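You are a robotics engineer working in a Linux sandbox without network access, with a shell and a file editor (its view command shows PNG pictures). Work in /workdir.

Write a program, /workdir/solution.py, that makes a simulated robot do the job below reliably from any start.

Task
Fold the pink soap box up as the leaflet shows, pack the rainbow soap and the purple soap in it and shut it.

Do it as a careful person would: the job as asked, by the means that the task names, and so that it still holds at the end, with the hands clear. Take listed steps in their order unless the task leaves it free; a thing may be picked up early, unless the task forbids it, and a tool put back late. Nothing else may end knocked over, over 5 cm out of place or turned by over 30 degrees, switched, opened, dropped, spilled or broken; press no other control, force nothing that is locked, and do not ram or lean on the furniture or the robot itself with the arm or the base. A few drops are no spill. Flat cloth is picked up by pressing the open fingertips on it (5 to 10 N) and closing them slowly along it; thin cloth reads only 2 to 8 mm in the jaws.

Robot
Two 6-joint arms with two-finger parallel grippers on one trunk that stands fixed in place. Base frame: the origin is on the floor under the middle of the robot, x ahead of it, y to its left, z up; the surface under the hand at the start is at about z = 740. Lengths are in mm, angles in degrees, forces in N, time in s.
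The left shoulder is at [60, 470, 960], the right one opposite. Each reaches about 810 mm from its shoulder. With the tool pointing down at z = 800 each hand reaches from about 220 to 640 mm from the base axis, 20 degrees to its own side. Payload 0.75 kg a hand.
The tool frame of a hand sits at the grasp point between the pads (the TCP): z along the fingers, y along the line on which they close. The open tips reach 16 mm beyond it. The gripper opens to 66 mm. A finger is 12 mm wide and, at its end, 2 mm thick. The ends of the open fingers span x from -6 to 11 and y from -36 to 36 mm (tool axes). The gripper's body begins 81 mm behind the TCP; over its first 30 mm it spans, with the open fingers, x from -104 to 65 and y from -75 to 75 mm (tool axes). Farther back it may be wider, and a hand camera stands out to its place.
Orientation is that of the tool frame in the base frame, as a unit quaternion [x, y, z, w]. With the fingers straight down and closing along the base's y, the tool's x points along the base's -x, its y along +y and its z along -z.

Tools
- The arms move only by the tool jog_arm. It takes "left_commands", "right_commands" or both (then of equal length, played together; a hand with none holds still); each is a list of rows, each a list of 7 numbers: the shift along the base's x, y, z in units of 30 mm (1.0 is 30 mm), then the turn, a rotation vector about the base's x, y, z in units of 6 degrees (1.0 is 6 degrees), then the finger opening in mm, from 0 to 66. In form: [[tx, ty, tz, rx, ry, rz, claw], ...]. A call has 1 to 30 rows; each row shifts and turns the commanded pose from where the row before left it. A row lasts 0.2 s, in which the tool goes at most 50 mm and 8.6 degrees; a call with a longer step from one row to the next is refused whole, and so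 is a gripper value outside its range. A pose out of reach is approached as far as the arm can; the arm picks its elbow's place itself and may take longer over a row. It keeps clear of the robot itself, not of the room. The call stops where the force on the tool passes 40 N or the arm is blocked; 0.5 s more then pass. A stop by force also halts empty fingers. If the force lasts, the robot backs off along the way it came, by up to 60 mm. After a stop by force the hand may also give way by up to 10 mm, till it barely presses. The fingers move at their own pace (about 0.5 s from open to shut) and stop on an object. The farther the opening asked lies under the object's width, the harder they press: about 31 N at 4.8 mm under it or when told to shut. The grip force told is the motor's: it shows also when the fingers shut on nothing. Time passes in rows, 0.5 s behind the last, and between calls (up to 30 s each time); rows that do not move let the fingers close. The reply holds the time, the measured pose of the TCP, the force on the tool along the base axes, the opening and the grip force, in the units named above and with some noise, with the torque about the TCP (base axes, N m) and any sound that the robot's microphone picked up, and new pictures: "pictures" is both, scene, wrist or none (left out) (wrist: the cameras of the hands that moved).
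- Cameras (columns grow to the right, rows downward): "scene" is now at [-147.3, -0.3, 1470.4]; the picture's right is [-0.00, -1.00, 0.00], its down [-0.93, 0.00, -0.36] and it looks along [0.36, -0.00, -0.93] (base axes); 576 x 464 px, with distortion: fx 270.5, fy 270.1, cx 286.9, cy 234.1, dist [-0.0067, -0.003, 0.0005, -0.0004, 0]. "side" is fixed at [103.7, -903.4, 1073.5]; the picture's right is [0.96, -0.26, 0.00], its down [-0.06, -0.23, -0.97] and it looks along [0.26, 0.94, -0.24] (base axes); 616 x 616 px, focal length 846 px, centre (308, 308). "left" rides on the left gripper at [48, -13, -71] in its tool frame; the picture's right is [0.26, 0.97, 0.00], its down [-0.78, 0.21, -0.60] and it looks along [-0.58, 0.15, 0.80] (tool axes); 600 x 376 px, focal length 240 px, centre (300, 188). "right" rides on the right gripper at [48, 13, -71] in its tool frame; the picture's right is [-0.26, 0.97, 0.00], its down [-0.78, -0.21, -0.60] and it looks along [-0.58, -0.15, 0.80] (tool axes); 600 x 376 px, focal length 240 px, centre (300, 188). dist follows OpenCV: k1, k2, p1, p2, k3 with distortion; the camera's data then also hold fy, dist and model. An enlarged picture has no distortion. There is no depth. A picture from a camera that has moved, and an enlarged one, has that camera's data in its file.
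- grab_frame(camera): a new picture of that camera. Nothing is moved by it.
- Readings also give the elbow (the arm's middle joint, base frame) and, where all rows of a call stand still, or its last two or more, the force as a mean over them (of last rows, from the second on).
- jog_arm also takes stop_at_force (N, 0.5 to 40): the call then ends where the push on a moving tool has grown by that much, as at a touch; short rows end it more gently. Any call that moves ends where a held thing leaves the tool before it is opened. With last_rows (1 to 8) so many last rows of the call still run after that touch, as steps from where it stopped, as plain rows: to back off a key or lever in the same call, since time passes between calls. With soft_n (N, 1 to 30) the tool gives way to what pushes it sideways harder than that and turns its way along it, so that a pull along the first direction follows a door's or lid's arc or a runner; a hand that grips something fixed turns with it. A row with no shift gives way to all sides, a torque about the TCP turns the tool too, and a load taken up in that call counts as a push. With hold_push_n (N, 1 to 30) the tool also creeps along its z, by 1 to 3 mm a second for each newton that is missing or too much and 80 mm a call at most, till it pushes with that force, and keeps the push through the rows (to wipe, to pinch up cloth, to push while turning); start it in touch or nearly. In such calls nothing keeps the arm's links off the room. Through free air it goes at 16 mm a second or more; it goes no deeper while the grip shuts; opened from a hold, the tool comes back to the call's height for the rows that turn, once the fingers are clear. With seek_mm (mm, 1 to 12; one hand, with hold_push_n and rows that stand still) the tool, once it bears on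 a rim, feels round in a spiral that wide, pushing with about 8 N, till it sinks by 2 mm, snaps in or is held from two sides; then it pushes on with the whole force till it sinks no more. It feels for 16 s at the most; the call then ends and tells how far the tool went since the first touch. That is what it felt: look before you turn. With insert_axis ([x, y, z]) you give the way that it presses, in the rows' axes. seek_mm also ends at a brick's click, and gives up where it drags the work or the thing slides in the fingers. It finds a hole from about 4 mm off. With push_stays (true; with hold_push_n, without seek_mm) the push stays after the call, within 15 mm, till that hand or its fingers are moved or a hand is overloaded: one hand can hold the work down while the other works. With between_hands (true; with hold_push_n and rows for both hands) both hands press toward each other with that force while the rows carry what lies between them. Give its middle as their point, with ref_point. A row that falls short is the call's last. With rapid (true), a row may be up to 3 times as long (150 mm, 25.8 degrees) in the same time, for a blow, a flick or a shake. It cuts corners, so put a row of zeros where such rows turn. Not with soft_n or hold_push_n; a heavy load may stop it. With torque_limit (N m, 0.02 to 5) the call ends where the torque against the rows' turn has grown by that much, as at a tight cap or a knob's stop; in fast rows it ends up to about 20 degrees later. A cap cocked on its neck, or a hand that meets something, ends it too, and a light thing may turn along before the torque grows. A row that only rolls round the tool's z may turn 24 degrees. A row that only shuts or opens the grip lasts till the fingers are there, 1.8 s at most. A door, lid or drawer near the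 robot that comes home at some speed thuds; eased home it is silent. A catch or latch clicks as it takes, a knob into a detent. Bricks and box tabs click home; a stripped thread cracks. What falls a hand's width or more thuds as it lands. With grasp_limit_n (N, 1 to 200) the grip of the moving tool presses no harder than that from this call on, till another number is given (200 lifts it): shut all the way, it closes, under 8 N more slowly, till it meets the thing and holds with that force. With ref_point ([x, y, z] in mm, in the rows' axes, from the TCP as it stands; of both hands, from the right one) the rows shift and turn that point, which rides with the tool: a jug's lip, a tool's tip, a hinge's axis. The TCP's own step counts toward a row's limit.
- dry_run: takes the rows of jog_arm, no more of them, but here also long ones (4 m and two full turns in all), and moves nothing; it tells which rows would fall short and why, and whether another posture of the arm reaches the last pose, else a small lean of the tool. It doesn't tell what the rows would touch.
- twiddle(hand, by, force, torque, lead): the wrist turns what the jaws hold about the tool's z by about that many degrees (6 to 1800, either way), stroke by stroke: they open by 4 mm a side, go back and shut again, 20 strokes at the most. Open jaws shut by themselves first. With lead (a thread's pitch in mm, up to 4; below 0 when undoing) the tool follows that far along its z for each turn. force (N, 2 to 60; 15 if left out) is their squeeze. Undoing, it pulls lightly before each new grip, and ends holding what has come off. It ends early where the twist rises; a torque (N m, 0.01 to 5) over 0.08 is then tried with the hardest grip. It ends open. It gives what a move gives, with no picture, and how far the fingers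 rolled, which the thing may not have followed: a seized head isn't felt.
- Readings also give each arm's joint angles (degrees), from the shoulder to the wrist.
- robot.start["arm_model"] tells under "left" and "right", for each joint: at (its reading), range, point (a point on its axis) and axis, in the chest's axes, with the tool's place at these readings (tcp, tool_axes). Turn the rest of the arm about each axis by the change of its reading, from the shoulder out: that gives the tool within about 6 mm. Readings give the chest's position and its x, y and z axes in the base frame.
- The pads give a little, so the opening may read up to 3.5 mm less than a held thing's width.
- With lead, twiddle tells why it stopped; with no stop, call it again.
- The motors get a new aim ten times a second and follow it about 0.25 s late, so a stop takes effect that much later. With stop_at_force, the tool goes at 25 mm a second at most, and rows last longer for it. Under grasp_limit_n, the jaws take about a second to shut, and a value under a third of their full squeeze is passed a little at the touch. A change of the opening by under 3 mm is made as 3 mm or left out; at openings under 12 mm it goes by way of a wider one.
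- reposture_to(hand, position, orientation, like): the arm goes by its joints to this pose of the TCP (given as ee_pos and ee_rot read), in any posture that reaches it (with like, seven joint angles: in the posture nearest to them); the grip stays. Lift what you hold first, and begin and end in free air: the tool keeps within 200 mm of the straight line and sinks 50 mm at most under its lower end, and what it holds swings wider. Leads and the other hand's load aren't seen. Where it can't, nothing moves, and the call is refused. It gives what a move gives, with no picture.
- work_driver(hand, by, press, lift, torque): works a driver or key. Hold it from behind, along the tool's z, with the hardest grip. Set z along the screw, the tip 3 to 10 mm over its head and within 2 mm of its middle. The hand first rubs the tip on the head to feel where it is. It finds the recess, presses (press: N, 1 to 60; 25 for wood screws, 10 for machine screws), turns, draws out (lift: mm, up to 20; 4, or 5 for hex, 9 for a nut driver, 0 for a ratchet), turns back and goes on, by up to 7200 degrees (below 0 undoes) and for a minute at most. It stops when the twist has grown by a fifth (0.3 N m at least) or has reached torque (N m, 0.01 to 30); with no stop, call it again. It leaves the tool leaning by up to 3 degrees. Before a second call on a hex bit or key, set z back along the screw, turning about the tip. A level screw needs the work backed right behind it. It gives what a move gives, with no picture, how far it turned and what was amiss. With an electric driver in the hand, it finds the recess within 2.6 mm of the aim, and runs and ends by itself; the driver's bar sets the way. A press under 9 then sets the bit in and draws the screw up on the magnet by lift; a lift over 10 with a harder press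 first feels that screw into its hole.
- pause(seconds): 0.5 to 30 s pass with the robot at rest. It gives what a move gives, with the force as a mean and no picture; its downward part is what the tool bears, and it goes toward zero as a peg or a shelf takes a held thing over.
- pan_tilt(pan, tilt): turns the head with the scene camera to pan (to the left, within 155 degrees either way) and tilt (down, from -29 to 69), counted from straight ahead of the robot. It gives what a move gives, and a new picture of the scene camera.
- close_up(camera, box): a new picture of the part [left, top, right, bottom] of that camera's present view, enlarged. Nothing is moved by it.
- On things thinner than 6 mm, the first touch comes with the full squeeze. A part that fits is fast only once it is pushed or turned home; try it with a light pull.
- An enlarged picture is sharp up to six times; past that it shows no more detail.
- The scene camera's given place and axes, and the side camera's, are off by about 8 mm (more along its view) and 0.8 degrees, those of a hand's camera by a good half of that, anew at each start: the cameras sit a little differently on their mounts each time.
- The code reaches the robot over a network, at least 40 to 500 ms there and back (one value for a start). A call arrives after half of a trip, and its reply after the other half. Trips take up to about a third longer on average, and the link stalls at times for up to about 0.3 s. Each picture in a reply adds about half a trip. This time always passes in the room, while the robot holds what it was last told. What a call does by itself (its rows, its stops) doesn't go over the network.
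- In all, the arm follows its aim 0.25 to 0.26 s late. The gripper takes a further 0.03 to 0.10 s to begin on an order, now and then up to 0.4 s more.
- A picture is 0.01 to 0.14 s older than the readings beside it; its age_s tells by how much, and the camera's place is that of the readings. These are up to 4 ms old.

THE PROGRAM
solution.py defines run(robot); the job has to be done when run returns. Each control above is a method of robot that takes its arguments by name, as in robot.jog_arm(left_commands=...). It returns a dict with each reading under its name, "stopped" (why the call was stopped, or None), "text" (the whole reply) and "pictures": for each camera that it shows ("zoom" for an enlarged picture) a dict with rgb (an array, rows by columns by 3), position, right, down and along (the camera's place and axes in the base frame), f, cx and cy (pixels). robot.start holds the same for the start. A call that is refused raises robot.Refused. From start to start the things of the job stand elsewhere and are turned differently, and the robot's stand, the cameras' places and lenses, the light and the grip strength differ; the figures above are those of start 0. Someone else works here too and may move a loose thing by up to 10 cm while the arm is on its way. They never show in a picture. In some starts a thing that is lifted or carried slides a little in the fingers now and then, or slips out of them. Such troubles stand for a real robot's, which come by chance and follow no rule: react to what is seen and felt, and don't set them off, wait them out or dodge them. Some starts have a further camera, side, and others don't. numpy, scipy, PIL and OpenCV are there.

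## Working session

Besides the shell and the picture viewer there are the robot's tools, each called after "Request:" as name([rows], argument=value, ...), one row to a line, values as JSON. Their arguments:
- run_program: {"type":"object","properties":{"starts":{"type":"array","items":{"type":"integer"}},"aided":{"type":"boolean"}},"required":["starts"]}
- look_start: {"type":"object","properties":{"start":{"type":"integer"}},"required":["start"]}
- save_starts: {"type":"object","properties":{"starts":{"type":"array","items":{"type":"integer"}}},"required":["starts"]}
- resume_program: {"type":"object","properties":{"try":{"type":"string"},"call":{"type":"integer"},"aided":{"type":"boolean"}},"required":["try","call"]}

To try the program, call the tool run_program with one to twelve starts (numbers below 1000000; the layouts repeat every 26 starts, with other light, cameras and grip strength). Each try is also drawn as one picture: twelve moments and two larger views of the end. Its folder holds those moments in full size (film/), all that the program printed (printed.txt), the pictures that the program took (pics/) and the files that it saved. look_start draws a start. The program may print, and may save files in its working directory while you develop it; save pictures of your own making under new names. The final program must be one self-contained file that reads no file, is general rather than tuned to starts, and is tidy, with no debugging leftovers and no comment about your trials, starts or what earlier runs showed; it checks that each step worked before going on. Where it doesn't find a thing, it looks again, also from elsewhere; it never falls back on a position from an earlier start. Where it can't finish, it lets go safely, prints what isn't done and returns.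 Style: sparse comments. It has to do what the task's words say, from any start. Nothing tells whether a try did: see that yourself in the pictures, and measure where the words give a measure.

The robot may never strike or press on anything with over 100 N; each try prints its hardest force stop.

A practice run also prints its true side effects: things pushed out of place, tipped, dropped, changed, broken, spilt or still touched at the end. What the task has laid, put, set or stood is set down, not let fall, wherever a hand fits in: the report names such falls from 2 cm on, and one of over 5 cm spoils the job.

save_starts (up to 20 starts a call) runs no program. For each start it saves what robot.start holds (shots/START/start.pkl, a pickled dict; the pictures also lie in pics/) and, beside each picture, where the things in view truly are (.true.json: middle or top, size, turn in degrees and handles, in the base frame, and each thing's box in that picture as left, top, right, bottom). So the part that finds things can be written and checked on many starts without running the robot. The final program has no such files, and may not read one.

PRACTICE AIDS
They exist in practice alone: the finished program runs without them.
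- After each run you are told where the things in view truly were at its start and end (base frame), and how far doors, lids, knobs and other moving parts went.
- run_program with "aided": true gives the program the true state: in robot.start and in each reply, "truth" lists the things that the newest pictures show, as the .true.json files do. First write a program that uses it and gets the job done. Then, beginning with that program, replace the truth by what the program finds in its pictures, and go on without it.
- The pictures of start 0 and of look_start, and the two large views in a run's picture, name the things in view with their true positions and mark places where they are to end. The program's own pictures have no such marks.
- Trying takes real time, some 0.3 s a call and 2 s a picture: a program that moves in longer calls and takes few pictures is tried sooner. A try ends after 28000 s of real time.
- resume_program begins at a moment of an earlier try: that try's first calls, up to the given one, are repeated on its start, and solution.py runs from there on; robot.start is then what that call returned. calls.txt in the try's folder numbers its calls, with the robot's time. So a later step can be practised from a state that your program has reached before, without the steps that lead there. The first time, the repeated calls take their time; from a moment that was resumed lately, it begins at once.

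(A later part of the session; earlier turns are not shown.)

```bash
cd /workdir && cat src/e_plan.py
```

```text
HOLD_FORCE = -26 * UP
HOLDS = [aim(*angles) for angles in product(range(0, 360, 30), (12, 22, 29, 36), (180, 90, -90, 0))]
DRAG_FORCE = -10 * UP
DRAG_SPOTS = (-104, -62), (104, -62), (-92, 140), (92, 140)


def excess(value, good, worst):
    return np.maximum((value - good) / (worst - good), 0) ** 2


def holding(spot, R):
    return Pose(vec(*spot, CARD + 5 * abs(R[2, 0])), R)


class Part:
    """A piece of work. Each way of doing it is a list of (pose, opening, force) in the box's frame."""

    def __init__(self, ways, spots=(), by_helper=False):
        self.ways, self.spots, self.by_helper = ways, list(spots), by_helper


class Stage:
    """Parts that are done with the box in one place, the helper holding it down at one of their spots."""

    def __init__(self, name, parts, result, perform, workers=("left", "right")):
        self.name, self.parts, self.result, self.perform, self.workers = name, parts, result, perform, workers
        self.crowding = self.costs = None


class Drag:
    """Closed hands press on the flat blank and draw it along. It takes two to turn it."""

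    def __init__(self, arms, spots, lean):
        self.arms, self.spots, self.turns = arms, spots, len(arms) > 1
        self.axes = [aim(-80, 8, -90) if arm.name == "left" else aim(62, lean, 90) for arm in arms]
        self.label = spots, lean  #DEV

    def poses(self, box, height=0):
        return [Pose(box((*spot, CARD + height)), R) for spot, R in zip(self.spots, self.axes)]


class Grip:
    """One hand has a side wall by its faces."""

    def __init__(self, arm, name, angle, flip, lean):
        panel = PANELS[name]
        pose = Pose(panel.crease + (panel.length - 15) * panel.out, np.c_[flip * panel.axis, flip * UP, -panel.out])
        self.arm, self.turns = arm, True
        self.pose = panel_frames(ORIGIN, {name: angle})[name] * pose * Pose((0, 0, 0), turn((0, 1, 0), lean))
        self.label = arm.name, name, flip, lean  #DEV


class Planner:
    """Finds where on the table a stage is easy for both arms, and how to slide the box there.

    Boxes are rows of x, y, yaw. Each term of a cost is 1 at its limit.
    """

    AXES = np.arange(260, 501, 20), np.arange(-100, 381, 20), np.arange(-180, 180, 10)
    REGRIP, PER_MM = 0.12, 0.0003

    def __init__(self, rig):
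        self.rig = rig
        self.grid = np.array(list(product(*self.AXES)), float)

    @staticmethod
    def world(boxes, points):
        return np.c_[boxes[:, :2], np.full(len(boxes), TABLE)][:, None] + points @ yawed(-boxes[:, 2])

    def effort(self, arm, p, R, opening, force, limit):
        q, moment = arm.postures(p, R)
        out = p - arm.points[1]
        radius = np.hypot(out[:, 0], out[:, 1])
        moment += (radius * force[..., 2] - out[:, 2] * (force * out)[:, :2].sum(1) / radius) / 1000
        pushes = np.abs(force[..., :2]).max(initial=0) > 5
        terms = np.array([excess(q[:, 1], 52, 67), excess(q[:, 2], 60, 24), excess(np.abs(q[:, 3]), 100, 150),
                          excess(q[:, 4], 40, 15), excess(q[:, 4], 108, 120), excess(np.abs(q[:, 5]), 135, 163),
                          excess(moment, 9.5, 13), excess(radius, *((390, 310) if pushes else (330, 230))),
                          excess(self.rig.room.overhang(p), -20, 0) * (p[:, 2] < TABLE + 10)])
        cost = np.where(terms.max(0) <= limit, terms.sum(0), np.inf)
        alive = np.isfinite(cost)
        gap = self.rig.room.clearance(p[alive, None] + hand_points(opening, 999) @ R[alive].swapaxes(1, 2)).min(1)
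        cost[alive] += np.where(excess(gap, 25, 7) <= limit, excess(gap, 25, 7), np.inf)
        return cost, q[:, 5]

    def hardest(self, arm, boxes, keys, limit):
        """The cost of the worst pose of a way, whose roll must not pass the wrist's stop."""
        cost, roll = np.zeros(len(boxes)), np.full(len(boxes), np.nan)
        for pose, opening, force in keys:
            alive = np.isfinite(cost)
            R = yawed(boxes[alive, 2])
            own, now = self.effort(arm, self.world(boxes[alive], pose.p[None])[:, 0], R @ pose.R, round(opening), R @ force, limit)
            cost[alive] = np.where(np.abs(now - roll[alive]) > 150, np.inf, np.maximum(cost[alive], own))
            roll[alive] = now
        return cost

    def room_for(self, boxes, angles, limit):
        gap = self.rig.room.clearance(self.world(boxes, card_points(angles)[::3])).min(1)
        overhang = self.rig.room.overhang(self.world(boxes, PANELS["floor"].rim[::4])).max(1)
        terms = np.array([excess(gap, 35, 8), excess(overhang, -10, 40)])
        return np.where(terms.max(0) <= limit, terms.sum(0), np.inf) / 2

    @staticmethod
    def crowding(part, states):
        """How near the holding hand comes to the working one and to raised card, by way, hold and spot."""
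        if not part.spots:
            return np.zeros((len(part.ways), len(HOLDS), 1))
        card = np.concatenate([card_points(angles) for angles in states])
        hands = np.array([[holding(spot, R)(hand_points(0, 16)) for spot in part.spots] for R in HOLDS])
        gap = lambda points, most: cKDTree(points).query(hands, distance_upper_bound=most)[0].min(-1).clip(0, most)
        swept = [np.concatenate([pose(hand_points(round(opening))) for pose, opening, _ in keys]) for keys in part.ways.values()]
        cost = np.array([excess(gap(points, 25), 25, 11) for points in swept]) + excess(gap(card[card[:, 2] > 8], 14), 14, 4)
        return np.where(cost <= 1, cost / 2 + np.linalg.norm(np.subtract(part.spots, part.spots[0]), axis=1) / 600, np.inf)

    def assess(self, stage, boxes, angles, limit=1.0):
        """The stage's cost for each box; for the first box also the worker, and the way and the hold of each part."""
        states = angles, {**angles, **stage.result}
        if stage.crowding is None:
            stage.crowding = [self.crowding(part, states) for part in stage.parts]
        base = np.max([self.room_for(boxes, state, limit) for state in states], 0)
        best, choice = np.full(len(boxes), np.inf), None
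        spots = {part.spots[0] for part in stage.parts if part.spots}
        holds = [h for h in range(len(HOLDS)) if all(np.isfinite(c[:, h]).any() for c in stage.crowding)] if spots else [0]
        wrist = lambda pose: pose((0, 0, -215))
        for worker in (arm for arm in self.rig.arms if arm.name in stage.workers):
            helper, cells, tables = self.rig.other(worker), np.flatnonzero(np.isfinite(base)), []
            for part in stage.parts:
                tables.append(np.array([self.hardest(helper if part.by_helper else worker, boxes[cells], keys, limit)
                                        for keys in part.ways.values()]))
                alive = np.isfinite(tables[-1]).any(0)
                cells, tables = cells[alive], [table[:, alive] for table in tables]
            outward = worker.sign * yawed(boxes[cells, 2])[:, 1]
            for h in holds if len(cells) else []:
                held = [(holding(spot, HOLDS[h]), 0, HOLD_FORCE) for spot in spots]
                total, ways = base[cells] + 0.6 * self.hardest(helper, boxes[cells], held, limit), []
                for part, table, crowding in zip(stage.parts, tables, stage.crowding):
                    table = table + crowding[:, h].min(1, keepdims=True)
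                    if part.spots:
                        apart = [np.array([wrist(key[0]) - wrist(held[0][0]) for key in keys]) @ outward.T
                                 for keys in part.ways.values()]
                        table = table + excess(np.array([way.min(0) for way in apart]), 130, 60)
                    total, k = total + table.min(0) / len(stage.parts) ** 0.5, table[:, 0].argmin()
                    ways.append((list(part.ways)[k], part.spots and holding(part.spots[crowding[k, h].argmin()], HOLDS[h])))
                if cells[0] == 0 and total[0] < best[0]:
                    choice = worker, ways
                best[cells] = np.minimum(best[cells], total)
        return best, choice

    def handles(self, angles):
        walls = [name for name in ("left side", "right side") if angles.get(name, 0) > 60]
        if walls:
            return [Grip(arm, name, angles[name], flip, lean)
                    for arm, name, flip, lean in product(self.rig.arms, walls, (1, -1), (-25, 0, 25))]
        return ([Drag(self.rig.arms, spots, lean) for spots in permutations(DRAG_SPOTS, 2) for lean in (20, 32)]
                + [Drag([arm], [spot], 20) for arm in self.rig.arms for spot in ((0, 0), (0, 130))])

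    def handling(self, handle, boxes, limit):
        if isinstance(handle, Grip):
            return self.hardest(handle.arm, boxes, [(handle.pose, 26, NO_FORCE), (handle.pose.shifted(0, 0, 45), 26, NO_FORCE)], limit)
        tips = self.world(boxes, np.array([(*spot, CARD) for spot in handle.spots]))
        cost = excess(tips[:, 0, 1] - tips[:, -1, 1], 130, 70) * handle.turns
        cost[cost > limit] = np.inf
        for k, (arm, R) in enumerate(zip(handle.arms, handle.axes)):
            alive = np.isfinite(cost)
            cost[alive] += self.effort(arm, tips[alive, k], np.tile(R, (alive.sum(), 1, 1)), 0, DRAG_FORCE, limit)[0]
        return cost

    @staticmethod
    def apart(a, b):
        d = a - b
        return np.sqrt(d[..., 0] ** 2 + d[..., 1] ** 2 + (2 * wrap(d[..., 2])) ** 2)

    def ways_from(self, here, angles):
        """Shortest paths through a layer of the grid for each handle; the last layer is the box let go."""
        handles, count = self.handles(angles), len(self.grid)
        room = self.room_for(self.grid, angles, 1.0)
        free, ids = np.flatnonzero(np.isfinite(room)), np.arange(count).reshape(*map(len, self.AXES))
        steps = np.concatenate([np.c_[ids.ravel(), np.roll(ids, shift, (0, 1, 2)).ravel()]
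                                for shift in product((-1, 0, 1), repeat=3) if any(shift)])
        lengths = self.apart(self.grid[steps[:, 0]], self.grid[steps[:, 1]])
        steps, lengths = steps[lengths < 40], lengths[lengths < 40]
        first, straight = self.apart(self.grid, here), self.grid[steps[:, 0], 2] == self.grid[steps[:, 1], 2]
        ahead = np.abs(wrap(self.grid[:, 2] - here[2])) <= 5
        let_go, source, edges = len(handles) * count, (len(handles) + 1) * count, []
        for k, handle in enumerate(handles):
            cost = np.full(count, np.inf)
            cost[free] = room[free] + self.handling(handle, self.grid[free], 1.0)
            cells = np.flatnonzero(np.isfinite(cost))
            weight = self.PER_MM * lengths * (1 + 2 * cost[steps].sum(1))
            usable = np.isfinite(weight) & (straight | handle.turns)
            near = cells[(first[cells] < 45) & (ahead[cells] | handle.turns)]
            grip = self.REGRIP + self.handling(handle, here[None], 1.3)[0] / 4 + 3 * self.PER_MM * first[near]
            edges += [np.c_[steps[usable] + k * count, weight[usable]],
                      np.c_[cells + let_go, cells + k * count, self.REGRIP + cost[cells] / 4],
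                      np.c_[cells + k * count, cells + let_go, 1e-6 + cost[cells] / 8],
                      np.c_[np.full(len(near), source), near + k * count, grip][np.isfinite(grip)]]
        start, end, weight = np.concatenate(edges).T
        graph = sparse.csr_matrix((weight, (start.astype(int), end.astype(int))), (source + 1,) * 2)
        distance, previous = dijkstra(graph, indices=source, return_predecessors=True)

        def first_leg(cell):
            nodes = [let_go + cell]
            while previous[nodes[-1]] != source:
                nodes.append(previous[nodes[-1]])
            nodes = np.array(nodes[::-1])
            path = np.r_[[here], self.grid[nodes[:np.argmax(nodes >= let_go)] % count]]
            path[:, 2] = here[2] + np.r_[0, np.cumsum(wrap(np.diff(path[:, 2])))]
            for _ in range(2):
                path[1:-1] = (path[:-2] + 2 * path[1:-1] + path[2:]) / 4
            return handles[nodes[0] // count], [flat_pose(*row) for row in path]

        return distance[let_go:source], first_leg

    def plan(self, stages, box, angles, patience):
        """The stage to do next, with either how to do it here or the next slide of the box."""
        here = vec(*box.p[:2], box.yaw)
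        cost, choice, stage = min(((cost[0], choice, stage) for stage in stages
                                   for cost, choice in [self.assess(stage, here[None], angles, 1.3)]), key=lambda x: x[0])
        if cost > patience + self.REGRIP:
            distance, first_leg = self.ways_from(here, angles)
            for other in stages:
                if other.costs is None:
                    other.costs = self.assess(other, self.grid, angles)[0]
            there = min(stages, key=lambda other: (other.costs + distance).min())
            cell = np.argmin(there.costs + distance)
            LOG("plan", there.name, "here", cost, "there", self.grid[cell], there.costs[cell], distance[cell], "best", there.costs.min())  #DEV
            if there.costs[cell] + distance[cell] + patience < cost:
                return there, None, first_leg(cell)
        if choice is None:
            raise Failed(f"there is no place within reach for the {stage.name}")
        LOG("do", stage.name, here, cost, choice[0].name, [(w, h and (*h.p[:2], heading_of(h.R[:, 2]), np.degrees(np.arccos(-h.R[2, 2])), round(h.R[2, 0], 1))) for w, h in choice[1]])  #DEV
        return stage, choice, None
```

```bash
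cd /workdir && sed -n 1,300p src/f_job.py
```

```text
ROLLS = (90, -90)
SOAP_PLACES = {"rainbow soap": -35, "purple soap": 35}
SOAP_GRIPS = list(product((0, 14, 27), (0, 180)))
# Front wall: way of one finger that curls it over (outward, up, lean), then of both fingers that take it between them.
CURL = [(50, 36, 12), (38, 45, 14), (24, 53, 17), (9, 58, 20), (-6, 58, 20), (-16, 53, 18), (-20, 47, 15), (-13, 42, 14), (-4, 39, 14)]
ROLL_IN = [((60, 62), (32, 80)), ((57, 37), (29, 58)), ((42, 36), (14, 57)), ((28, 33), (0, 55)), ((16, 29), (-12, 51)),
           ((7, 24), (-21, 44)), ((5, 22), (-23, 37)), ((3, 20), (-23, 30)), ((2, 17), (-21, 23)), ((2, 12), (-20, 16)),
           ((2, 9), (-19, 11))]
# Lid flap: outer finger, inner finger, force.
LEVER = [(38, 3, -18, 28, 0, 0), (14, 3, -42, 28, -3, 0), (14, 7, -42, 18, -8, -1), (15, 12, -40, 8, -8, -5),
         (13, 14, -38, 3, -8, -14), (6, 18, -38, 3, -6, -18)]
# Lid: back wall's angle, lid's angle, how far below its edge the fingers bear, their lean.
LIFT_LID = [(4, 5, 10, 36), (14, 10, 12, 38), (30, 14, 15, 38), (50, 16, 22, 40), (70, 16, 28, 40), (88, 18, 32, 40), (88, 28, 34, 40)]
TIP_LID = [(88, 28, 34, 40), (88, 45, 36, 42), (86, 60, 38, 45), (84, 73, 40, 45)]
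SINK_LID = [(84, 73, 40, 45), (84, 78, 40, 45), (85, 82, 40, 45), (86, 85, 40, 45)]


def ear_grip(name, angle, flip, rise=0):
    panel = PANELS[name]
    up, out = PANELS[panel.parent].out, panel.out
    axes = turn(cross(out, up), 15) @ np.c_[-flip * out, flip * cross(up, out), -up]
    return panel_frames(ORIGIN, {name: angle, panel.parent: 83})[name] * Pose(panel.crease + 33 * out + (2.5 + rise) * up, axes)


def soap_grip(lean, roll):
    return Pose((0, 0, -12), aim(0, lean, roll))


def soap_place(x, yaw):
    return Pose((x, 3, CARD + SOAP[2]), turn(UP, yaw))


def behind_lid(box):
    return Crease(box, "back wall", 180, 0, lean=36)


def on_lid(box, wall, lid, below, lean):
    """Where the hand bears on the lid from behind, and the direction into the lid."""
    crease, both = behind_lid(box), wall + lid
    along, outside = vec(cosd(both), sind(both)), vec(sind(both), -cosd(both))
    edge = vec(0, CARD / 2) + 36.1 * vec(cosd(wall), sind(wall)) + 94 * along + CARD / 2 * outside
    across, flank = vec(cosd(lean), -sind(lean)), vec(sind(lean - 22), cosd(lean - 22))
    end = edge - below * flank + 5 * across if flank @ outside < 0 else edge - below * along + 5 * across * np.sign(across @ outside)
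    return crease.pose(*end, lean), crease.vector(*-outside)


ON_SOAPS = Pose((0, -8, CARD + SOAP[2] + 2.5), aim(90, 32, 180))


def at_front(y, z, lean, roll):
    return Pose((0, y, z), aim(90, lean, roll))


class Job:
    def __init__(self, robot):
        self.robot, self.rig = robot, Rig(robot)
        self.planner = Planner(self.rig)
        self.box, self.angles, self.soaps, self.packed = flat_pose(350, 100, 0), {}, {}, set()
        self.scene_error, self.held_at, self.done = np.zeros(3), None, []

    # Looking

    def survey(self):
        view = self.rig.overview()
        view.pose.p -= self.scene_error
        rough = find_box(view, self.angles, self.box.p[:2])
        box = fit_box(view, rough, self.angles, vec(10, 10, 1, 0.1, 0.1, 5), reaches=(8, 5, 3))[0]
        self.box = flat_pose(*box.p[:2], box.yaw)
        for name in SOAP_PLACES:
            self.soaps[name] = find_soap(view, name, Pose((400, -50, TABLE + 27)), 450) or self.soaps.get(name)
        loose = [soap for name, soap in self.soaps.items() if soap and name not in self.packed]
        on_table = self.rig.room.on_table if self.done else self.box(card_points({}))
        self.rig.room = Room(view, self.box, self.angles, loose, on_table)
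        TRUTH("survey", None, self.box)  #DEV

    def prepare(self):
        self.scene_error = np.zeros(3)
        self.survey()
        before = self.box
        calibrated = calibrate(self.rig, before)
        self.scene_error = before.p - calibrated.p
        self.survey()
        if np.abs(calibrated.to(self.box) * (1, 1, 1, 0, 0, 100)).max() > 6:
            raise Failed("the blank moved while it was measured")
        self.box = calibrated

    def locate(self, arm, **expected):
        """Corrects the box's pose by the hand's camera, and measures the creases that are named with a guess."""
        view = self.rig.look(arm)
        found = track_box(view, self.box, {**self.angles, **expected}, expected)
        box, angles = found or (self.box, {**self.angles, **expected}); LOG("locate", arm.name, FITS[-2:], self.box.to(box)[:3], {n: angles[n] for n in expected}); TRUTH("", None, box); KEEP(view, box, angles)  #DEV
        if found is None:
            raise Failed("the box isn't where it was expected")
        box, angles = found
        self.box = flat_pose(*box.p[:2], box.yaw)
        self.angles.update({name: max(0, angles[name]) for name in expected})

    # Holding and moving the box

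    def hold(self, arm, hold):
        pose = self.box * hold
        if self.held_at is None:
            self.rig.travel(arm, pose.shifted(0, 0, 70), pose.shifted(0, 0, 15), claw=0)
        elif np.allclose(self.held_at.p, hold.p):
            return
        else:
            self.let_go(arm, 20)
            self.rig.move(arm, pose.shifted(0, 0, 15), speed=15, free=True)
        self.held_at = hold
        self.rig.send({arm: arm.rows([pose], 4) + arm.stay(4, load=HOLD_FORCE)})

    def let_go(self, arm, rise=70):
        pose, self.held_at = arm.target, None
        self.rig.send({arm: arm.stay(3, load=NO_FORCE) + arm.rows([pose.shifted(0, 0, 8), pose.shifted(0, 0, rise)], 20)})

    def set_to(self, arm, hover, opening, hold, *creases):
        """Brings the worker over its work and the helper down on the box. Measures creases that were begun before."""
        self.rig.travel(arm, self.box * hover, claw=opening)
        if self.held_at is None:
            self.locate(arm, **{name: self.angles[name] for name in creases if name in self.angles})
        self.hold(self.rig.other(arm), hold)
        self.locate(arm)

    def drag(self, handle, path):
        rig, arms = self.rig, handle.arms
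        if len(arms) == 1:
            rig.park(rig.other(arms[0]))
        for arm, pose in zip(arms, handle.poses(self.box, 65)):
            rig.travel(arm, pose, claw=30)
        self.locate(arms[0])
        if np.linalg.norm(self.box.p - path[0].p) > 25:
            return
        rig.move_together(arms, [handle.poses(self.box, 10)], 15)
        rig.move_together(arms, [handle.poses(self.box)], 3, DRAG_FORCE)
        rig.move_together(arms, [handle.poses(box) for box in path[1:]], 10)
        LOG("dragged", [arm.pose.p - arm.target.p for arm in arms])  #DEV
        rig.move_together(arms, [handle.poses(path[-1], height) for height in (4, 65)], 15, NO_FORCE)
        self.survey()

    def carry(self, grip, path):
        rig, arm = self.rig, grip.arm
        rig.park(rig.other(arm))
        above = grip.pose.shifted(0, 0, 30) * Pose((0, 0, -35))
        rig.travel(arm, self.box * above, claw=30)
        self.locate(arm)
        if np.linalg.norm(self.box.p - path[0].p) > 25:
            return
        start = self.box * grip.pose
        rig.send({arm: arm.rows([start * Pose((0, 0, -24))], 15) + arm.rows([start], 6) + arm.stay(4, claw=0)})
        LOG("carry", arm.width)  #DEV
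        if arm.width < 0.9:
            raise Failed("the hand missed the wall")
        rig.move(arm, *[box * grip.pose for box in path[1:]], speed=12)
        self.box = path[-1]
        rig.send({arm: arm.stay(2, claw=30) + arm.rows([self.box * grip.pose * Pose((0, 0, -24)), self.box * above], 15)})
        self.locate(arm)

    # Folding

    def pry(self, arm, crease, push, radius, angle):
        """Lifts a flat panel by friction on its cut edge and keeps it up until the crease has taken a set."""
        rig, holder, length, low = self.rig, self.rig.other(arm), crease.length, 2 * sind(crease.lean)
        height = radius * sind(angle)
        rig.move(arm, crease.pose(length + 5, 9), speed=12, claw=crease.opening, free=True)
        rig.move(arm, crease.pose(length + 3.5, low), speed=3, load=-4 * UP)
        rows = arm.rows([crease.pose(length, low)], 1.5, load=crease.vector(-4, -4))
        rows += arm.stay(4, load=crease.vector(-push, -3))
        rig.send({arm: rows, holder: holder.stay(len(rows), load=HOLD_FORCE + crease.vector(0.5 * push, 0))})
        LOG("pressed", crease.place(arm) - (length, 0)); TRUTH("", arm.name)  #DEV
        for z in np.arange(0.25, 2.3, 0.15) * height:
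            a = np.degrees(np.arcsin(min(z, crease.place(arm)[1] + 5, height) / radius))
            force = crease.vector(-push * cosd(a) - 3 * sind(a), 3 * cosd(a) - push * sind(a))
            rig.move(arm, crease.pose(length - radius * (1 - cosd(a)), low + z), load=force)
            if crease.place(arm)[1] > 0.92 * height:
                break
        self.robot.pause(seconds=2)
        LOG("pried", crease.place(arm) - (length, 0), height); TRUTH("", arm.name)  #DEV
        rows = arm.rows([crease.pose(length + 2, 0.6 * height)], 3, load=NO_FORCE)
        rig.send({arm: rows + arm.rows([crease.pose(length + 9, 8)], 6), holder: holder.stay(3, load=HOLD_FORCE)})

    def overfold(self, arm, crease, angle, seconds):
        """Gets under a panel that stands a little open, and folds it far over for a while."""
        rig, length, radius = self.rig, crease.length, 0.67 * crease.length
        rig.move(arm, crease.pose(length + 8, 8), speed=12, claw=crease.opening)
        rig.move(arm, crease.pose(length + 4, 0), speed=6, load=-2 * UP)
        rows = []
        for a in np.r_[12:90:7, 90:angle:8, angle]:
            z = np.clip(length * sind(a) - 5 - 0.1 * a, 0, radius) if a < 90 else CARD / 2 * (1 - cosd(a)) + radius * sind(a)
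            load = 4 * crease.vector(-sind(max(a, 90)), cosd(max(a, 90)))
            rows += arm.rows([crease.pose(crease.touching(a, z), z)], 6, load=load)
        rig.send({arm: rows})
        self.robot.pause(seconds=seconds)
        LOG("over", crease.place(arm) - (crease.touching(a, z), z)); TRUTH("", arm.name)  #DEV
        rig.move(arm, crease.pose(-0.3 * length, length), crease.pose(0, length + 20), crease.pose(-15, length + 35),
                 speed=10, load=NO_FORCE)

    def fold_part(self, name, opening, spots):
        ways = {}
        for roll in ROLLS:
            wide, crease = Crease(ORIGIN, name, roll, 40), Crease(ORIGIN, name, roll, opening)
            length = crease.length
            ways[roll] = [(wide.pose(length + 12, 60), 40, NO_FORCE), (wide.pose(length + 5, 0), 40, wide.vector(-15, 0)),
                          (wide.pose(length - 6, 20), 40, wide.vector(-15, -3)), (crease.pose(0, 22), opening, crease.vector(-10, 0)),
                          (crease.pose(-17, 15), opening, NO_FORCE), (crease.pose(-15, length + 35), opening, NO_FORCE)]
        return Part(ways, spots)

    def fold_up(self, arm, name, roll, hold, opening, angle, seconds, enough):
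        length = PANELS[name].length
        for attempt in range(4):
            self.set_to(arm, Crease(ORIGIN, name, roll, 40).pose(length + 12, 60), 40, hold, name)
            if self.angles.setdefault(name, 0) < 35:
                self.pry(arm, Crease(self.box, name, roll, 40), 16, length, 35 if length > 30 else 45)
            self.overfold(arm, Crease(self.box, name, roll, opening), angle + 3 * attempt, seconds)
            self.locate(arm, **{name: 0.58 * angle})
            if self.angles[name] >= enough - attempt:
                return
        raise Failed(f"the {name} doesn't stay up")

    def fold_ear(self, arm, name, flip):
        """Takes the ear by its faces and turns it about its crease, which also keeps the side upright."""
        rig = self.rig
        at = lambda angle, rise=0: self.box * ear_grip(name, angle, flip, rise)
        rig.travel(arm, at(self.angles.get(name, 0), 50), claw=26)
        self.locate(arm, **{name: self.angles[name]} if name in self.angles else {})
        start = self.angles.setdefault(name, 0)
        rig.send({arm: arm.rows([at(start, 50), at(start, 25)], 15) + arm.rows([at(start)], 6) + arm.stay(4, claw=0)})
        LOG("ear", arm.width)  #DEV
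        if arm.width < 0.9:
            raise Failed(f"the hand missed the {name}")
        rig.move(arm, *[at(angle) for angle in np.linspace(start, 146, 12)[1:]], speed=9)
        LOG("turned", arm.width); TRUTH("", arm.name)  #DEV
        if arm.width < 0.9:
            raise Slipped(f"the {name} slipped from the fingers")
        self.robot.pause(seconds=7)
        rows = arm.rows([at(angle) for angle in np.linspace(146, 90, 5)[1:]], 9) + arm.stay(2, claw=20)
        rig.send({arm: rows + arm.rows([at(90, 50)], 12)})
        self.angles[name] = 86

    def side_stage(self, hand):
        name, ears = f"{hand} side", [f"{hand} {end} ear" for end in ("front", "back")]
        spots = list(product(-PANELS[name].out[0] * vec(28, 18, 38), (0, -24, 24)))
        twists = [Part({flip: [(ear_grip(ear, angle, flip, rise), 26, NO_FORCE)
                               for angle, rise in ((0, 50), (0, 0), (35, 0), (70, 0), (110, 0), (146, 0), (90, 50))]
                        for flip in (1, -1)}, spots) for ear in ears]

        def perform(arm, ways):
            if not any(ear in self.angles for ear in ears):
                self.fold_up(arm, name, *ways[0], 26, 137, 7, 76)
            for ear, (flip, hold) in zip(ears, ways[1:]):
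                if self.angles.get(ear, 0) < 75:
                    self.hold(self.rig.other(arm), hold)
                    self.fold_ear(arm, ear, flip)

        return Stage(name, [self.fold_part(name, 26, spots), *twists], {name: 79, **dict.fromkeys(ears, 86)}, perform)

    def wing_stage(self, hand):
        name = f"{hand} lid wing"
        spots = list(product(-PANELS[name].out[0] * vec(30, 20, 40), (135, 108, 168)))

        def perform(arm, ways):
            self.fold_up(arm, name, *ways[0], 22, 166, 4, 87)

        return Stage(name, [self.fold_part(name, 22, spots)], {name: 96}, perform)

    def front_stage(self):
        front = lambda box, roll: Crease(box, "front wall", roll, 30, length=76.3)
        curls, rolls = {}, {}
        for roll in ROLLS:
            crease = front(ORIGIN, roll)
            curls[roll] = [(crease.pose(70, 70), 30, NO_FORCE), (crease.pose(85, 0), 30, crease.vector(-10, 0)),
                           *[(crease.pose(*place), 30, crease.vector(-6, 0)) for place in CURL[::2]]]
            rolls[roll] = [(*crease.straddle(*places), crease.vector(-6, 0)) for places in ROLL_IN[::2]]
        result = {"front wall": 90, "wall top": 80, "inner wall": 99, "left side": 88.5, "right side": 88.5}

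        def perform(arm, ways):
            (first_roll, first_hold), (second_roll, second_hold) = ways
            self.set_to(arm, curls[first_roll][0][0], 30, first_hold, "front wall", "wall top")
            self.angles = {"front wall": 0, "wall top": 0, **self.angles}
            for _ in range(3):
                if self.angles["front wall"] < 25 or self.angles["wall top"] < 40:
                    self.curl(arm, front(self.box, first_roll))
            if self.angles["front wall"] < 25:
                raise Failed("the front wall doesn't stay up")
            self.ways = arm.name, ways; CHECK("curled", self)  #DEV
            self.hold(self.rig.other(arm), second_hold)
            self.roll_in(arm, front(self.box, second_roll))
            self.angles.update(result)
            self.locate(arm)

        parts = Part(curls, product((0, -22, 22), (40, 47))), Part(rolls, product((0, -22, 22), (68, 80)))
        return Stage("front wall", parts, result, perform)

    def curl(self, arm, crease):
        """Raises the front wall, then bends its top over and draws it back, so that the top crease takes a good set."""
        rig, way = self.rig, [(42, 58, 20), *CURL[3:]]
        if self.angles["front wall"] < 25:
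            if self.angles["front wall"] + self.angles["wall top"] < 20:
                self.pry(arm, crease, 10, 48, 47)
```

```bash
cd /workdir && sed -n 300,570p src/f_job.py; cat dev/harness.py dev/build.py dev/strict.py dev/full.py dev/x21.py
```

```text
                self.pry(arm, crease, 10, 48, 47)
            rig.move(arm, crease.pose(82, 6), crease.pose(79, 0), speed=6, load=-2 * UP)
            rows, way = [], CURL
            for a in (4, 8, 12, 18, 24, 30):
                z = max(76 * sind(a) - 5 - 0.15 * a, 0)
                rows += arm.rows([crease.pose(crease.touching(a, z) - 1.5 - a / 30, z)], 5, load=crease.vector(-3, 1))
            rig.send({arm: rows})
            TRUTH("raised", arm.name)  #DEV
        for place in way:
            rig.servo(arm, crease.pose(*place), 14, tolerance=3, tries=2)
            if place[0] < 0: LOG(place, crease.place(arm)); TRUTH("", arm.name)  #DEV
        self.robot.pause(seconds=3)
        rig.move(arm, crease.pose(-4, 56, 20), crease.pose(8, 78, 20), crease.pose(40, 85, 20), speed=10, load=NO_FORCE)
        self.angles["inner wall"] = 6
        self.locate(arm, **{"front wall": 48, "wall top": 52})

    def roll_in(self, arm, crease):
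        """Takes the curled wall between the fingers, draws it down into the box and squeezes till the tabs click."""
        rig = self.rig
        pose, opening = crease.straddle(*ROLL_IN[0])
        rig.travel(arm, pose, claw=opening)
        for places in ROLL_IN[1:]:
            pose, opening = crease.straddle(*places)
            miss = rig.servo(arm, pose, 12, opening, 2, 3)
            LOG(places, crease.out @ (arm.pose.p - pose.p), arm.pose.p[2] - pose.p[2], arm.width - opening, rig.servoed); TRUTH("", arm.name)  #DEV
            if miss > 11:
                raise Failed("the front wall jams")
        clicks = 0
        for middle, lean, opening in [(-9, 0, 24), (-7, 0, 0), (-5, 15, 0), (-4, 0, 0), (-5, 15, 0), (-4, -6, 0)] * 3:
            pose = Pose(crease.origin + crease.vector(middle, 9), crease.leaning(lean))
            with suppress(Slipped):
                clicks += rig.send({arm: arm.rows([pose], 3, opening, -14 * UP) + arm.stay(2)})["text"].count("click")
            LOG("rock", middle, lean, arm.pose.p[2] - TABLE, arm.width, clicks); TRUTH("", arm.name)  #DEV
            if clicks >= 2:
                break
        upright = Pose(crease.origin + crease.vector(-4, 9), crease.leaning(0))
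        rig.send({arm: arm.rows([upright], 6, load=NO_FORCE) + arm.stay(3, claw=30) + arm.rows([upright.shifted(0, 0, 70)], 15)})
        if clicks < 2:
            raise Failed("the tabs didn't click")

    def flap_stage(self):
        lid = lambda box, roll: Crease(box, "back wall", roll, 40, length=156.6)
        flap = lambda box, roll: Crease(box, "lid flap", roll, 40)
        ways = {}
        for roll in ROLLS:
            crease = lid(ORIGIN, roll)
            ways[roll] = [(crease.pose(168, 70), 40, NO_FORCE), (crease.pose(165, 0), 40, crease.vector(-9, 0)),
                          (crease.pose(112, 96), 40, crease.vector(-8, -5)),
                          *[(*flap(ORIGIN, roll).straddle(step[:2], step[2:4]), crease.vector(*step[4:])) for step in LEVER[1::2]]]

        def perform(arm, chosen):
            (roll, hold), = chosen
            self.set_to(arm, ways[roll][0][0], 40, hold, "lid flap")
            reach = 4.0
            for _ in range(4):
                if self.angles.setdefault("lid flap", 0) < 25:
                    self.pry(arm, lid(self.box, roll), 9, 125, 50)
                self.lever_flap(arm, flap(self.box, roll), reach)
                self.angles.update({"back wall": 6, "lid": 8})
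                self.locate(arm, **{"lid flap": 58})
                if self.angles["lid flap"] > 54:
                    return
                reach -= min(5, (60 - self.angles["lid flap"]) / 2)
            raise Failed("the lid flap doesn't stay up")

        return Stage("lid flap", [Part(ways, product((0, -22, 22), (15, 5, 25)))], {"lid flap": 60}, perform)

    def lever_flap(self, arm, crease, reach):
        """One finger presses the lid down while the other bends the flap up behind it."""
        rig, again = self.rig, self.angles["lid flap"] >= 25
        steps = np.array([(26, 45, -36, 45, 0, 0), (24, 14, -38, 10, 0, 0), *LEVER[-2:]] if again else LEVER, float)
        steps = np.r_[steps, [(reach, 20, -38, 3, -4, -18)]]
        pose, opening = crease.straddle(steps[0, :2], steps[0, 2:4])
        rig.move(arm, pose, speed=8, claw=opening)
        for a, b in zip(steps, steps[1:]):
            rows = []
            for step in np.linspace(a, b, int(np.abs(a - b)[:4].max() / 4) + 2)[1:]:
                pose, opening = crease.straddle(step[:2], step[2:4])
                rows += arm.rows([pose], 10, claw=opening, load=crease.vector(*step[4:]))
            with suppress(Slipped):
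                rig.send({arm: rows})
            LOG("lever", b[:4], crease.out @ (arm.pose.p - pose.p), arm.pose.p[2] - pose.p[2], arm.width - opening); TRUTH("", arm.name)  #DEV
        self.robot.pause(seconds=4)
        rig.move(arm, arm.target.shifted(0, 0, 15), crease.pose(0, 70), speed=10, claw=40, load=NO_FORCE)

    # Packing and shutting

    def choose_grip(self, name):
        """The easiest arm and grip for a soap, with the hand's poses for taking and for laying it."""
        def effort(arm, pose):
            return self.planner.effort(arm, pose.p[None] + 40 * UP, pose.R[None], 66, NO_FORCE, 1.3)[0][0]

        options = []
        for arm, (lean, roll), half_turn, yaw in product(self.rig.arms, SOAP_GRIPS, (0, 180), (90, -90)):
            grip = Pose((0, 0, 0), turn(UP, half_turn)) * soap_grip(lean, roll)
            place = soap_place(SOAP_PLACES[name], yaw) * soap_grip(lean, roll)
            take, lay = self.soaps[name] * grip, self.box * place
            turning = np.linalg.norm(take.to(lay)[3:]) / 30
            options.append((effort(arm, take) + effort(arm, lay) + turning + lean / 500, arm, grip, place))
        cost, *choice = min(options, key=lambda option: option[0])
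        if not np.isfinite(cost):
            raise Failed(f"the {name} is out of reach")
        return choice

    def pack(self, name):
        rig = self.rig
        if self.soaps[name] is None:
            raise Failed(f"the {name} isn't seen")
        arm, grip, place = self.choose_grip(name)
        rig.park(rig.other(arm))
        for _ in range(3):
            rig.travel(arm, self.soaps[name] * grip.shifted(0, 0, 15) * Pose((0, 0, -60)), claw=66)
            before, found = self.soaps[name], find_soap(rig.look(arm), name, self.soaps[name], 110)
            if found is None:
                raise Failed(f"the {name} isn't where it was seen")
            if abs(wrap(found.yaw - before.yaw)) > 90:
                found = found * Pose((0, 0, 0), turn(UP, 180))
            self.soaps[name] = found
            if np.linalg.norm(found.p - before.p) < 20:
                break
        SOAPLOG(name, found)  #DEV
        take = self.soaps[name] * grip
        rig.move(arm, take.shifted(0, 0, 25), speed=15, free=True)
        rig.send({arm: arm.rows([take], 5) + arm.stay(4, claw=0)})
        LOG("soap grip", arm.width)  #DEV
        if not 45 < arm.width < 54:
            raise Failed(f"the hand missed the {name}")
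        rig.move(arm, take.shifted(0, 0, 42), speed=15)
        rig.move(arm, *arm.route((self.box * place).shifted(0, 0, 48), np.zeros(3)), speed=25)
        in_hand = find_soap(rig.look(arm), name, arm.pose * grip.inv(), 20)
        if in_hand is None or arm.width < 45:
            raise Slipped(f"the {name} slipped")
        LOG("in hand", (arm.pose * grip.inv()).to(in_hand)[:3]); SOAPLOG(name, in_hand)  #DEV
        lay = (self.box * place).shifted((arm.pose * grip.inv()).p - in_hand.p)
        rig.move(arm, lay.shifted(0, 0, 40), lay.shifted(0, 0, 8), speed=8)
        rig.move(arm, lay, speed=4, load=-3 * UP)
        rig.send({arm: arm.stay(2, claw=57, load=NO_FORCE) + arm.rows([lay.shifted(0, 0, 25), lay.shifted(0, 0, 25) * Pose((0, 0, -50))], 10)})
        found = find_soap(rig.look(arm), name, lay * grip.inv(), 30)
        self.soaps[name] = found or self.soaps[name]
        SOAPLOG(name, found)  #DEV
        corners = found and (self.box.inv() * found)(list(product((-32, 32), (-25, 25), [0])))
        if found is None or np.abs(corners[:, 0]).max() > 73 or np.abs(corners[:, 1] - 3).max() > 45:
            raise Failed(f"the {name} doesn't lie right in the box")
        self.packed.add(name)

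    def push_lid(self, arm, box, steps, force, forward=0):
        rows = []
        for a, b in zip(steps, steps[1:]):
            for step in np.linspace(a, b, 4)[1:]:
                pose, inward = on_lid(box, *step)
                rows += arm.rows([pose], 6, load=force * inward - box.R[:, 1] * (3 if b[0] < 35 else forward))
        self.rig.send({arm: rows})
        LOG("lid", steps[-1], box.R.T @ (arm.pose.p - pose.p)); TRUTH("", arm.name)  #DEV

    def shut(self, front, roll):
        """One hand pushes the lid over from behind; the other holds the box and tucks the flap in."""
        rig, back = self.rig, self.rig.other(front)
        rig.travel(back, behind_lid(self.box).pose(165, 70), claw=40)
        rig.travel(front, self.box * ON_SOAPS.shifted(0, 0, 60), claw=60)
        self.locate(front)
        box, rearward = self.box, self.box.R[:, 1]
        at = lambda y, z, lean: box * at_front(y, z, lean, roll)
        rig.move(front, box * ON_SOAPS.shifted(0, 0, 15), free=True)
        rig.send({front: front.rows([box * ON_SOAPS], 4) + front.stay(4, load=-18 * UP)})
        self.locate(back)
        lid, crease = self.box, behind_lid(self.box)
        rig.move(back, crease.pose(158, 14), free=True)
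        rig.move(back, crease.pose(145, 5), crease.pose(131, 5), speed=4, load=crease.vector(-1, 0))
        self.push_lid(back, lid, LIFT_LID, 3)
        rig.send({front: front.stay(3, load=NO_FORCE) + front.rows([front.target.shifted(0, 0, 8), Pose(box((0, -60, 55)), front.target.R)], 8)})
        rig.move(front, at(-72, 50, 28), at(-68, 25, 28), speed=10, claw=0, free=True)
        rig.move(front, at(-55, 25, 28), speed=4)
        self.push_lid(back, lid, TIP_LID, 6)
        rig.move(front, at(-62, 28, 26), at(-62, 44, 22), speed=5)
        for y, z, push, down in ((-54, 44, 2, 0), (-49, 41, 7, 3), (-44, 39, 10, 4), (-41, 38, 10, 4)):
            rows = front.rows([at(y, z, 22)], 3, load=push * rearward - down * UP)
            rig.send({front: rows, back: back.stay(len(rows), load=-(2 + 0.5 * push) * rearward - (6 + 0.3 * push) * UP)})
            LOG("tuck", box.inv()(front.pose.p)); TRUTH("", front.name)  #DEV
        self.push_lid(back, lid, SINK_LID, 14, 3)
        rows = front.rows([at(-48, 44, 24), at(-62, 50, 26), at(-64, 25, 28), at(-55, 25, 28)], 5, load=NO_FORCE)
        rig.send({front: rows, back: back.stay(3, load=-12 * UP)})
        self.push_lid(back, lid, [SINK_LID[-1], (89, 91, 40, 45)], 12)
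        self.robot.pause(seconds=5)
        rig.move(front, at(-90, 40, 28), at(-110, 90, 28))
        rig.move(back, back.target.shifted(0, 0, 10), back.target.shifted(0, 0, 80), speed=8, load=NO_FORCE)
        self.angles.update({"back wall": 87, "lid": 95, "lid flap": 84})
        self.robot.pause(seconds=5)
        rig.park(back)
        rig.travel(front, box * ON_SOAPS.shifted(0, -30, 110))
        self.locate(front, lid=95)

    def packing_stage(self):
        places = {(lean, roll, yaw): [(soap_place(x, yaw) * soap_grip(lean, roll), 57, NO_FORCE) for x in SOAP_PLACES.values()]
                  for (lean, roll), yaw in product(SOAP_GRIPS, (90, -90))}
        tucks = {roll: [(ON_SOAPS.shifted(0, 0, 60), 60, NO_FORCE), (ON_SOAPS, 60, -18 * UP), (at_front(-70, 25, 28, roll), 0, NO_FORCE),
                        (at_front(-41, 38, 22, roll), 0, vec(0, 10, -4))] for roll in ROLLS}
        pushes = [(behind_lid(ORIGIN).pose(*place), 40, NO_FORCE) for place in ((165, 70), (145, 5))]
        pushes += [(pose, 40, 8 * inward) for step in LIFT_LID[::2] + SINK_LID[::3] for pose, inward in [on_lid(ORIGIN, *step)]]
        nearer = "right" if sum(soap.p[1] - self.box.p[1] for soap in self.soaps.values() if soap) <= 0 else "left"

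        def perform(arm, ways):
            for name in sorted(set(SOAP_PLACES) - self.packed):
                self.rig.travel(arm, self.box * ON_SOAPS.shifted(0, 0, 60), claw=66)
                self.locate(arm)
                self.pack(name)
            CHECK("packed", self)  #DEV
            self.shut(arm, ways[1][0])

        return Stage("soaps and lid", [Part(places), Part(tucks), Part({0: pushes}, by_helper=True)], {}, perform, [nearer])

    # The whole

    def withdraw(self):
        """Lets go of whatever is held or pressed, and rises clear."""
        for arm in sorted(self.rig.arms, key=lambda arm: arm.load[2] < -10):
            arm.give_in()
            pose, opening = arm.pose, min(66, arm.width + 12) if arm.width > 0.9 else 0
            with suppress(Failed, self.robot.Refused):
                rows = arm.stay(3, claw=opening)
                if pose.p[2] < TABLE + 90:
                    rows += arm.rows([pose * Pose((0, 0, -15)), (pose * Pose((0, 0, -40))).shifted(0, 0, 40)], 10)
                self.rig.send({arm: rows})
        self.held_at = None

    def persist(self, action):
        for tries_left in range(3, -1, -1):
            try:
                if tries_left < 3:
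                    self.survey()
                return action()
            except (Failed, self.robot.Refused) as trouble:
                LOG("TROUBLE", str(trouble)[:200]); TRUTH("", "left"); GIVE_UP()  #DEV
                self.withdraw()
                if not tries_left:
                    raise Failed(str(trouble)) from None

    def advance(self, stages):
        """Slides the box to where one of the stages is easy, and does that one."""
        for slides in range(8):
            stage, choice, slide = self.planner.plan(stages, self.box, self.angles, 0.05 * slides)
            if choice:
                worker = choice[0]
                helper = self.rig.other(worker)
                self.rig.park(helper)
                stage.perform(*choice)
                self.rig.park(worker)
                if self.held_at:
                    self.let_go(helper)
                return stage
            LOG("slide", slide[0].label, [(*b.p[:2], b.yaw) for b in slide[1][::len(slide[1]) - 1]], len(slide[1]))  #DEV
            (self.carry if isinstance(slide[0], Grip) else self.drag)(*slide)
        raise Failed(f"the box can't be brought into place for the {stage.name}")

    def work(self):
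        if not self.done:
            self.persist(self.prepare)
            self.done.append("measuring")
            CHECK("ready", self)  #DEV
        hands = "left", "right"
        for group in (lambda: map(self.side_stage, hands), lambda: [self.front_stage()], lambda: map(self.wing_stage, hands),
                      lambda: [self.flap_stage()], lambda: [self.packing_stage()]):
            while stages := [stage for stage in group() if stage.name not in self.done]:
                self.done.append(self.persist(lambda: self.advance(stages)).name)
                CHECK(self.done[-1].replace(" ", "_"), self)  #DEV
        for arm in self.rig.arms:
            self.rig.park(arm)


import pickle, base64, traceback, time
np.set_printoptions(precision=1, suppress=True, linewidth=200)
VERBOSE, STRICT, SEEN, CAMS, PX = True, False, {}, {}, None
class Proxy:
    def __init__(s, robot, n):
        s._r, s.n, s.start, s.Refused, s.truth, s.t, s.aided = robot, n, robot.start, robot.Refused, {}, 0, 'truth' in robot.start
        s.note(robot.start)
    def note(s, r):
        t = r.get('truth'); t = t['things'] if isinstance(t, dict) else t
        s.t = r.get('t', s.t)
        if t and r.get('pictures'): s.truth = {x['name'].replace('pink soap box ', ''): x for x in t}
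    def __getattr__(s, name):
        def call(**k):
            s.n += 1
            r = getattr(s._r, name)(**k); s.note(r); s.last = r
            if name == 'jog_arm':
                L = [l[:200] for l in r['text'].split('\n') if not l.startswith(('left','right','t:','chest','head'))]
                if any(w in l for l in L for w in ('short', 'itself', 'reach', 'clear', 'heard')): LOG('TEXT', L[:3])
            return r
        return call
def fmt(a):
    if isinstance(a, (float, np.floating)): return f'{a:.2f}' if 0 < abs(a) < 1 else f'{a:.1f}' if abs(a) < 100 else f'{a:.0f}'
    if isinstance(a, (list, tuple)): return '[' + ' '.join(map(fmt, a)) + ']'
    if isinstance(a, dict): return '{' + ' '.join(f'{k}:{fmt(v)}' for k, v in a.items()) + '}'
    return str(a)
def LOG(*a):
    with open('log.txt', 'a') as f: f.write(f'#{PX.n} ' + ' '.join(map(fmt, a)) + '\n')
def MORE(*a):
    with open('log.txt', 'rb+') as f: f.seek(-1, 2); f.write((' | ' + ' '.join(map(fmt, a)) + '\n').encode())
def short(n): return ''.join(w[0] for w in n.split()).upper() if n not in ('lid',) else 'LID'
def TRUTH(tag='', cam=None, box=None):
    if not PX.aided or (cam and not VERBOSE): return
    if cam: PX.grab_frame(camera=cam)
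    T = PX.truth; b = T.get('pink soap box')
    new = {n: x['now'] for n, x in T.items() if abs(x.get('now', 0) - SEEN.get(n, 0)) > 0.9}
    SEEN.update(new); out = [{short(n): v for n, v in new.items()}] if new else []
    if b:
        now = vec(*b['centre'][:2], b['yaw'], b['tilt'])
        if box: out += ['err', vec(*(box.p[:2] - now[:2]), wrap(box.yaw - now[2]))]
        if np.abs(now - SEEN.get(0, 0)).max() > 1.5: out += ['at', now]; SEEN[0] = now
    (LOG if tag else MORE)(tag, *out)
def SOAPLOG(name, pose):
    t = PX.truth.get(name)
    if PX.aided and t and pose: MORE('err', pose.p - vec(*t['centre'][:2], t['centre'][2] + 12), (pose.yaw - t['yaw'] + 45) % 90 - 45)
def KEEP(view, box, angles):
    im = np.ascontiguousarray(view.rgb[..., ::-1]); to = view.pose.inv()
    for name, face in faces(view, panel_frames(box, angles)).items():
        rim = (to * face)(PANELS[name].rim); rim = rim[rim[:, 2] > 15]
        if len(rim) > 2: cv2.polylines(im, [np.round(view.pixels(rim) * 16).astype(np.int32)], True, (0, 255, 0), 1, cv2.LINE_AA, 4)
    cv2.imwrite(f'o{PX.n:04d}.jpg', im)
    pickle.dump((enc(view.pose), enc(box), angles, JOB.rig.grey, enc(JOB.box), JOB.angles, {a.name: (a.pose.p, a.pose.R, a.width) for a in JOB.rig.arms}), open(f'o{PX.n:04d}.pkl', 'wb'))
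class Quit(Exception): pass
def GIVE_UP():
    if STRICT: raise Quit
def ZOOM(cam, P, half):
    c = CAMS[cam]; v = View(c); u = v.project(np.array(P, float)); r = v.f * half / v.pose.inv()(P)[2]
    H, W = c['rgb'].shape[:2]; a = H / W; u = np.clip(u, [r, r * a], [W - r, H - r * a])
    return PX.close_up(camera=cam, box=[float(u[0] - r), float(u[1] - r * a), float(u[0] + r), float(u[1] + r * a)])
def enc(o):
    if isinstance(o, Pose): return ('Pose', o.p, o.R)
    if isinstance(o, Room): return ('Room', {k: v.astype(np.float16) for k, v in o.__dict__.items()})
    if isinstance(o, dict): return {k: enc(v) for k, v in o.items()}
    if isinstance(o, list): return [enc(v) for v in o]
    if type(o) is tuple: return ('Tuple', [enc(v) for v in o])
    return o
def dec(o):
    if isinstance(o, tuple) and o[0] == 'Pose': return Pose(o[1], o[2])
    if isinstance(o, tuple) and o[0] == 'Tuple': return tuple(dec(v) for v in o[1])
    if isinstance(o, tuple) and o[0] == 'Room':
        r = Room.__new__(Room); r.__dict__.update({k: v.astype(float) for k, v in o[1].items()}); return r
    if isinstance(o, dict): return {k: dec(v) for k, v in o.items()}
    if isinstance(o, list): return [dec(v) for v in o]
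    return o
def CHECK(name, job):
    import zlib
    rig = job.rig
    cams = {k: {**v, 'rgb': v['rgb'].shape} for k, v in CAMS.items()}
    state = (PX.n, [enc(a.__dict__) for a in rig.arms], enc({k: v for k, v in job.__dict__.items() if k not in ('rig', 'robot', 'planner')}), cams, enc(rig.room), rig.grey, SEEN)
    open(f'ck_{name}.pkl', 'wb').write(zlib.compress(pickle.dumps(state)))
    LOG('==', name, 't', PX.t, 'real', round(time.time() - T0))
def run(robot):
    global PX, JOB, T0
    import zlib
    T0 = time.time()
    if RESUME:
        n, arms, state, cams, room, grey, seen = pickle.loads(zlib.decompress(base64.b64decode(RESUME)))
        PX = Proxy(robot, n); rig = Rig.__new__(Rig); rig.robot, rig.room, rig.grey = PX, dec(room), grey; SEEN.update(seen)
        rig.left, rig.right = rig.arms = [Arm.__new__(Arm), Arm.__new__(Arm)]
        for a, d in zip(rig.arms, arms): a.__dict__.update(dec(d))
        CAMS.update({k: {**v, 'rgb': np.zeros(v['rgb'], np.uint8)} for k, v in cams.items()})
        job = Job.__new__(Job); job.robot, job.rig, job.planner = PX, rig, Planner(rig); job.__dict__.update(dec(state))
    else:
        PX = Proxy(robot, 0); job = Job(PX); CAMS.update({k: v for k, v in robot.start['pictures'].items() if k in ('side', 'scene')})
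    JOB = job
    try:
        experiment(job)
    except Quit:
        print('QUIT', job.done)
    except Exception:
        LOG(traceback.format_exc()[-900:]); print('EXC', job.done)
    LOG('end t', PX.t, 'real', round(time.time() - T0))
def ang(n, cam='left'):
    if cam: PX.grab_frame(camera=cam)
    return PX.truth.get(n, {}).get('now', -99)
import sys,glob,base64,pickle,os,zlib
src=''.join(open(f).read() for f in sorted(glob.glob('/workdir/src/*.py')))
ck=open(sys.argv[2],'rb').read() if len(sys.argv)>2 else b''
open('/workdir/solution.py','w').write(src+open('/workdir/dev/harness.py').read()+open(sys.argv[1]).read()+f'\nRESUME={base64.b64encode(ck)!r}\n')
compile(open('/workdir/solution.py').read(),'s','exec')
if ck: print('resume call',pickle.loads(zlib.decompress(ck))[0])
STRICT=True
def experiment(job):
    job.work()
def experiment(job):
    job.work()
def experiment(job):
    rig = job.rig; rng = np.random.default_rng(0); out = []
    for arm in rig.arms: rig.park(arm)
    for k in range(420):
        arm = rig.arms[k % 2]
        heading = -arm.sign * rng.uniform(-60, 130); lean = rng.choice([12, 22, 29, 36, 45]); roll = rng.choice([180, 90, -90, 0])
        R = aim(heading, lean, roll); y = arm.sign * rng.uniform(-100, 350); z = TABLE + rng.choice([3, 3, 40, 90])
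        end = Pose((400, y, z), R)
        q = arm.postures(end.p[None], R[None])[0][0]
        if not (q[2] > 25 and abs(q[5]) < 160 and 15 < q[4] < 120 and abs(q[3]) < 140): continue
        way = arm.route(end.shifted(0, 0, 100), np.zeros(3)) + [end]
        way += [end.shifted(-12 * i, 0, 0) for i in range(1, 19)]
        now, rows = arm.sent, []
        for p in way[:30]:
            t = p * Pose(-TIP); d = now.to(t); now = t
            rows.append([*map(float, d[:3] / 30), *map(float, np.degrees(d[3:]) / 6), 0.0])
        try:
            r = job.robot.dry_run(**{arm.name + '_commands': rows})
        except job.robot.Refused as e:
            LOG('refused', str(e)); continue
        out.append((arm.name, heading, lean, roll, [(p.p, p.R) for p in way[:30]], r['text']))
    pickle.dump(out, open('dry.pkl', 'wb'))
```

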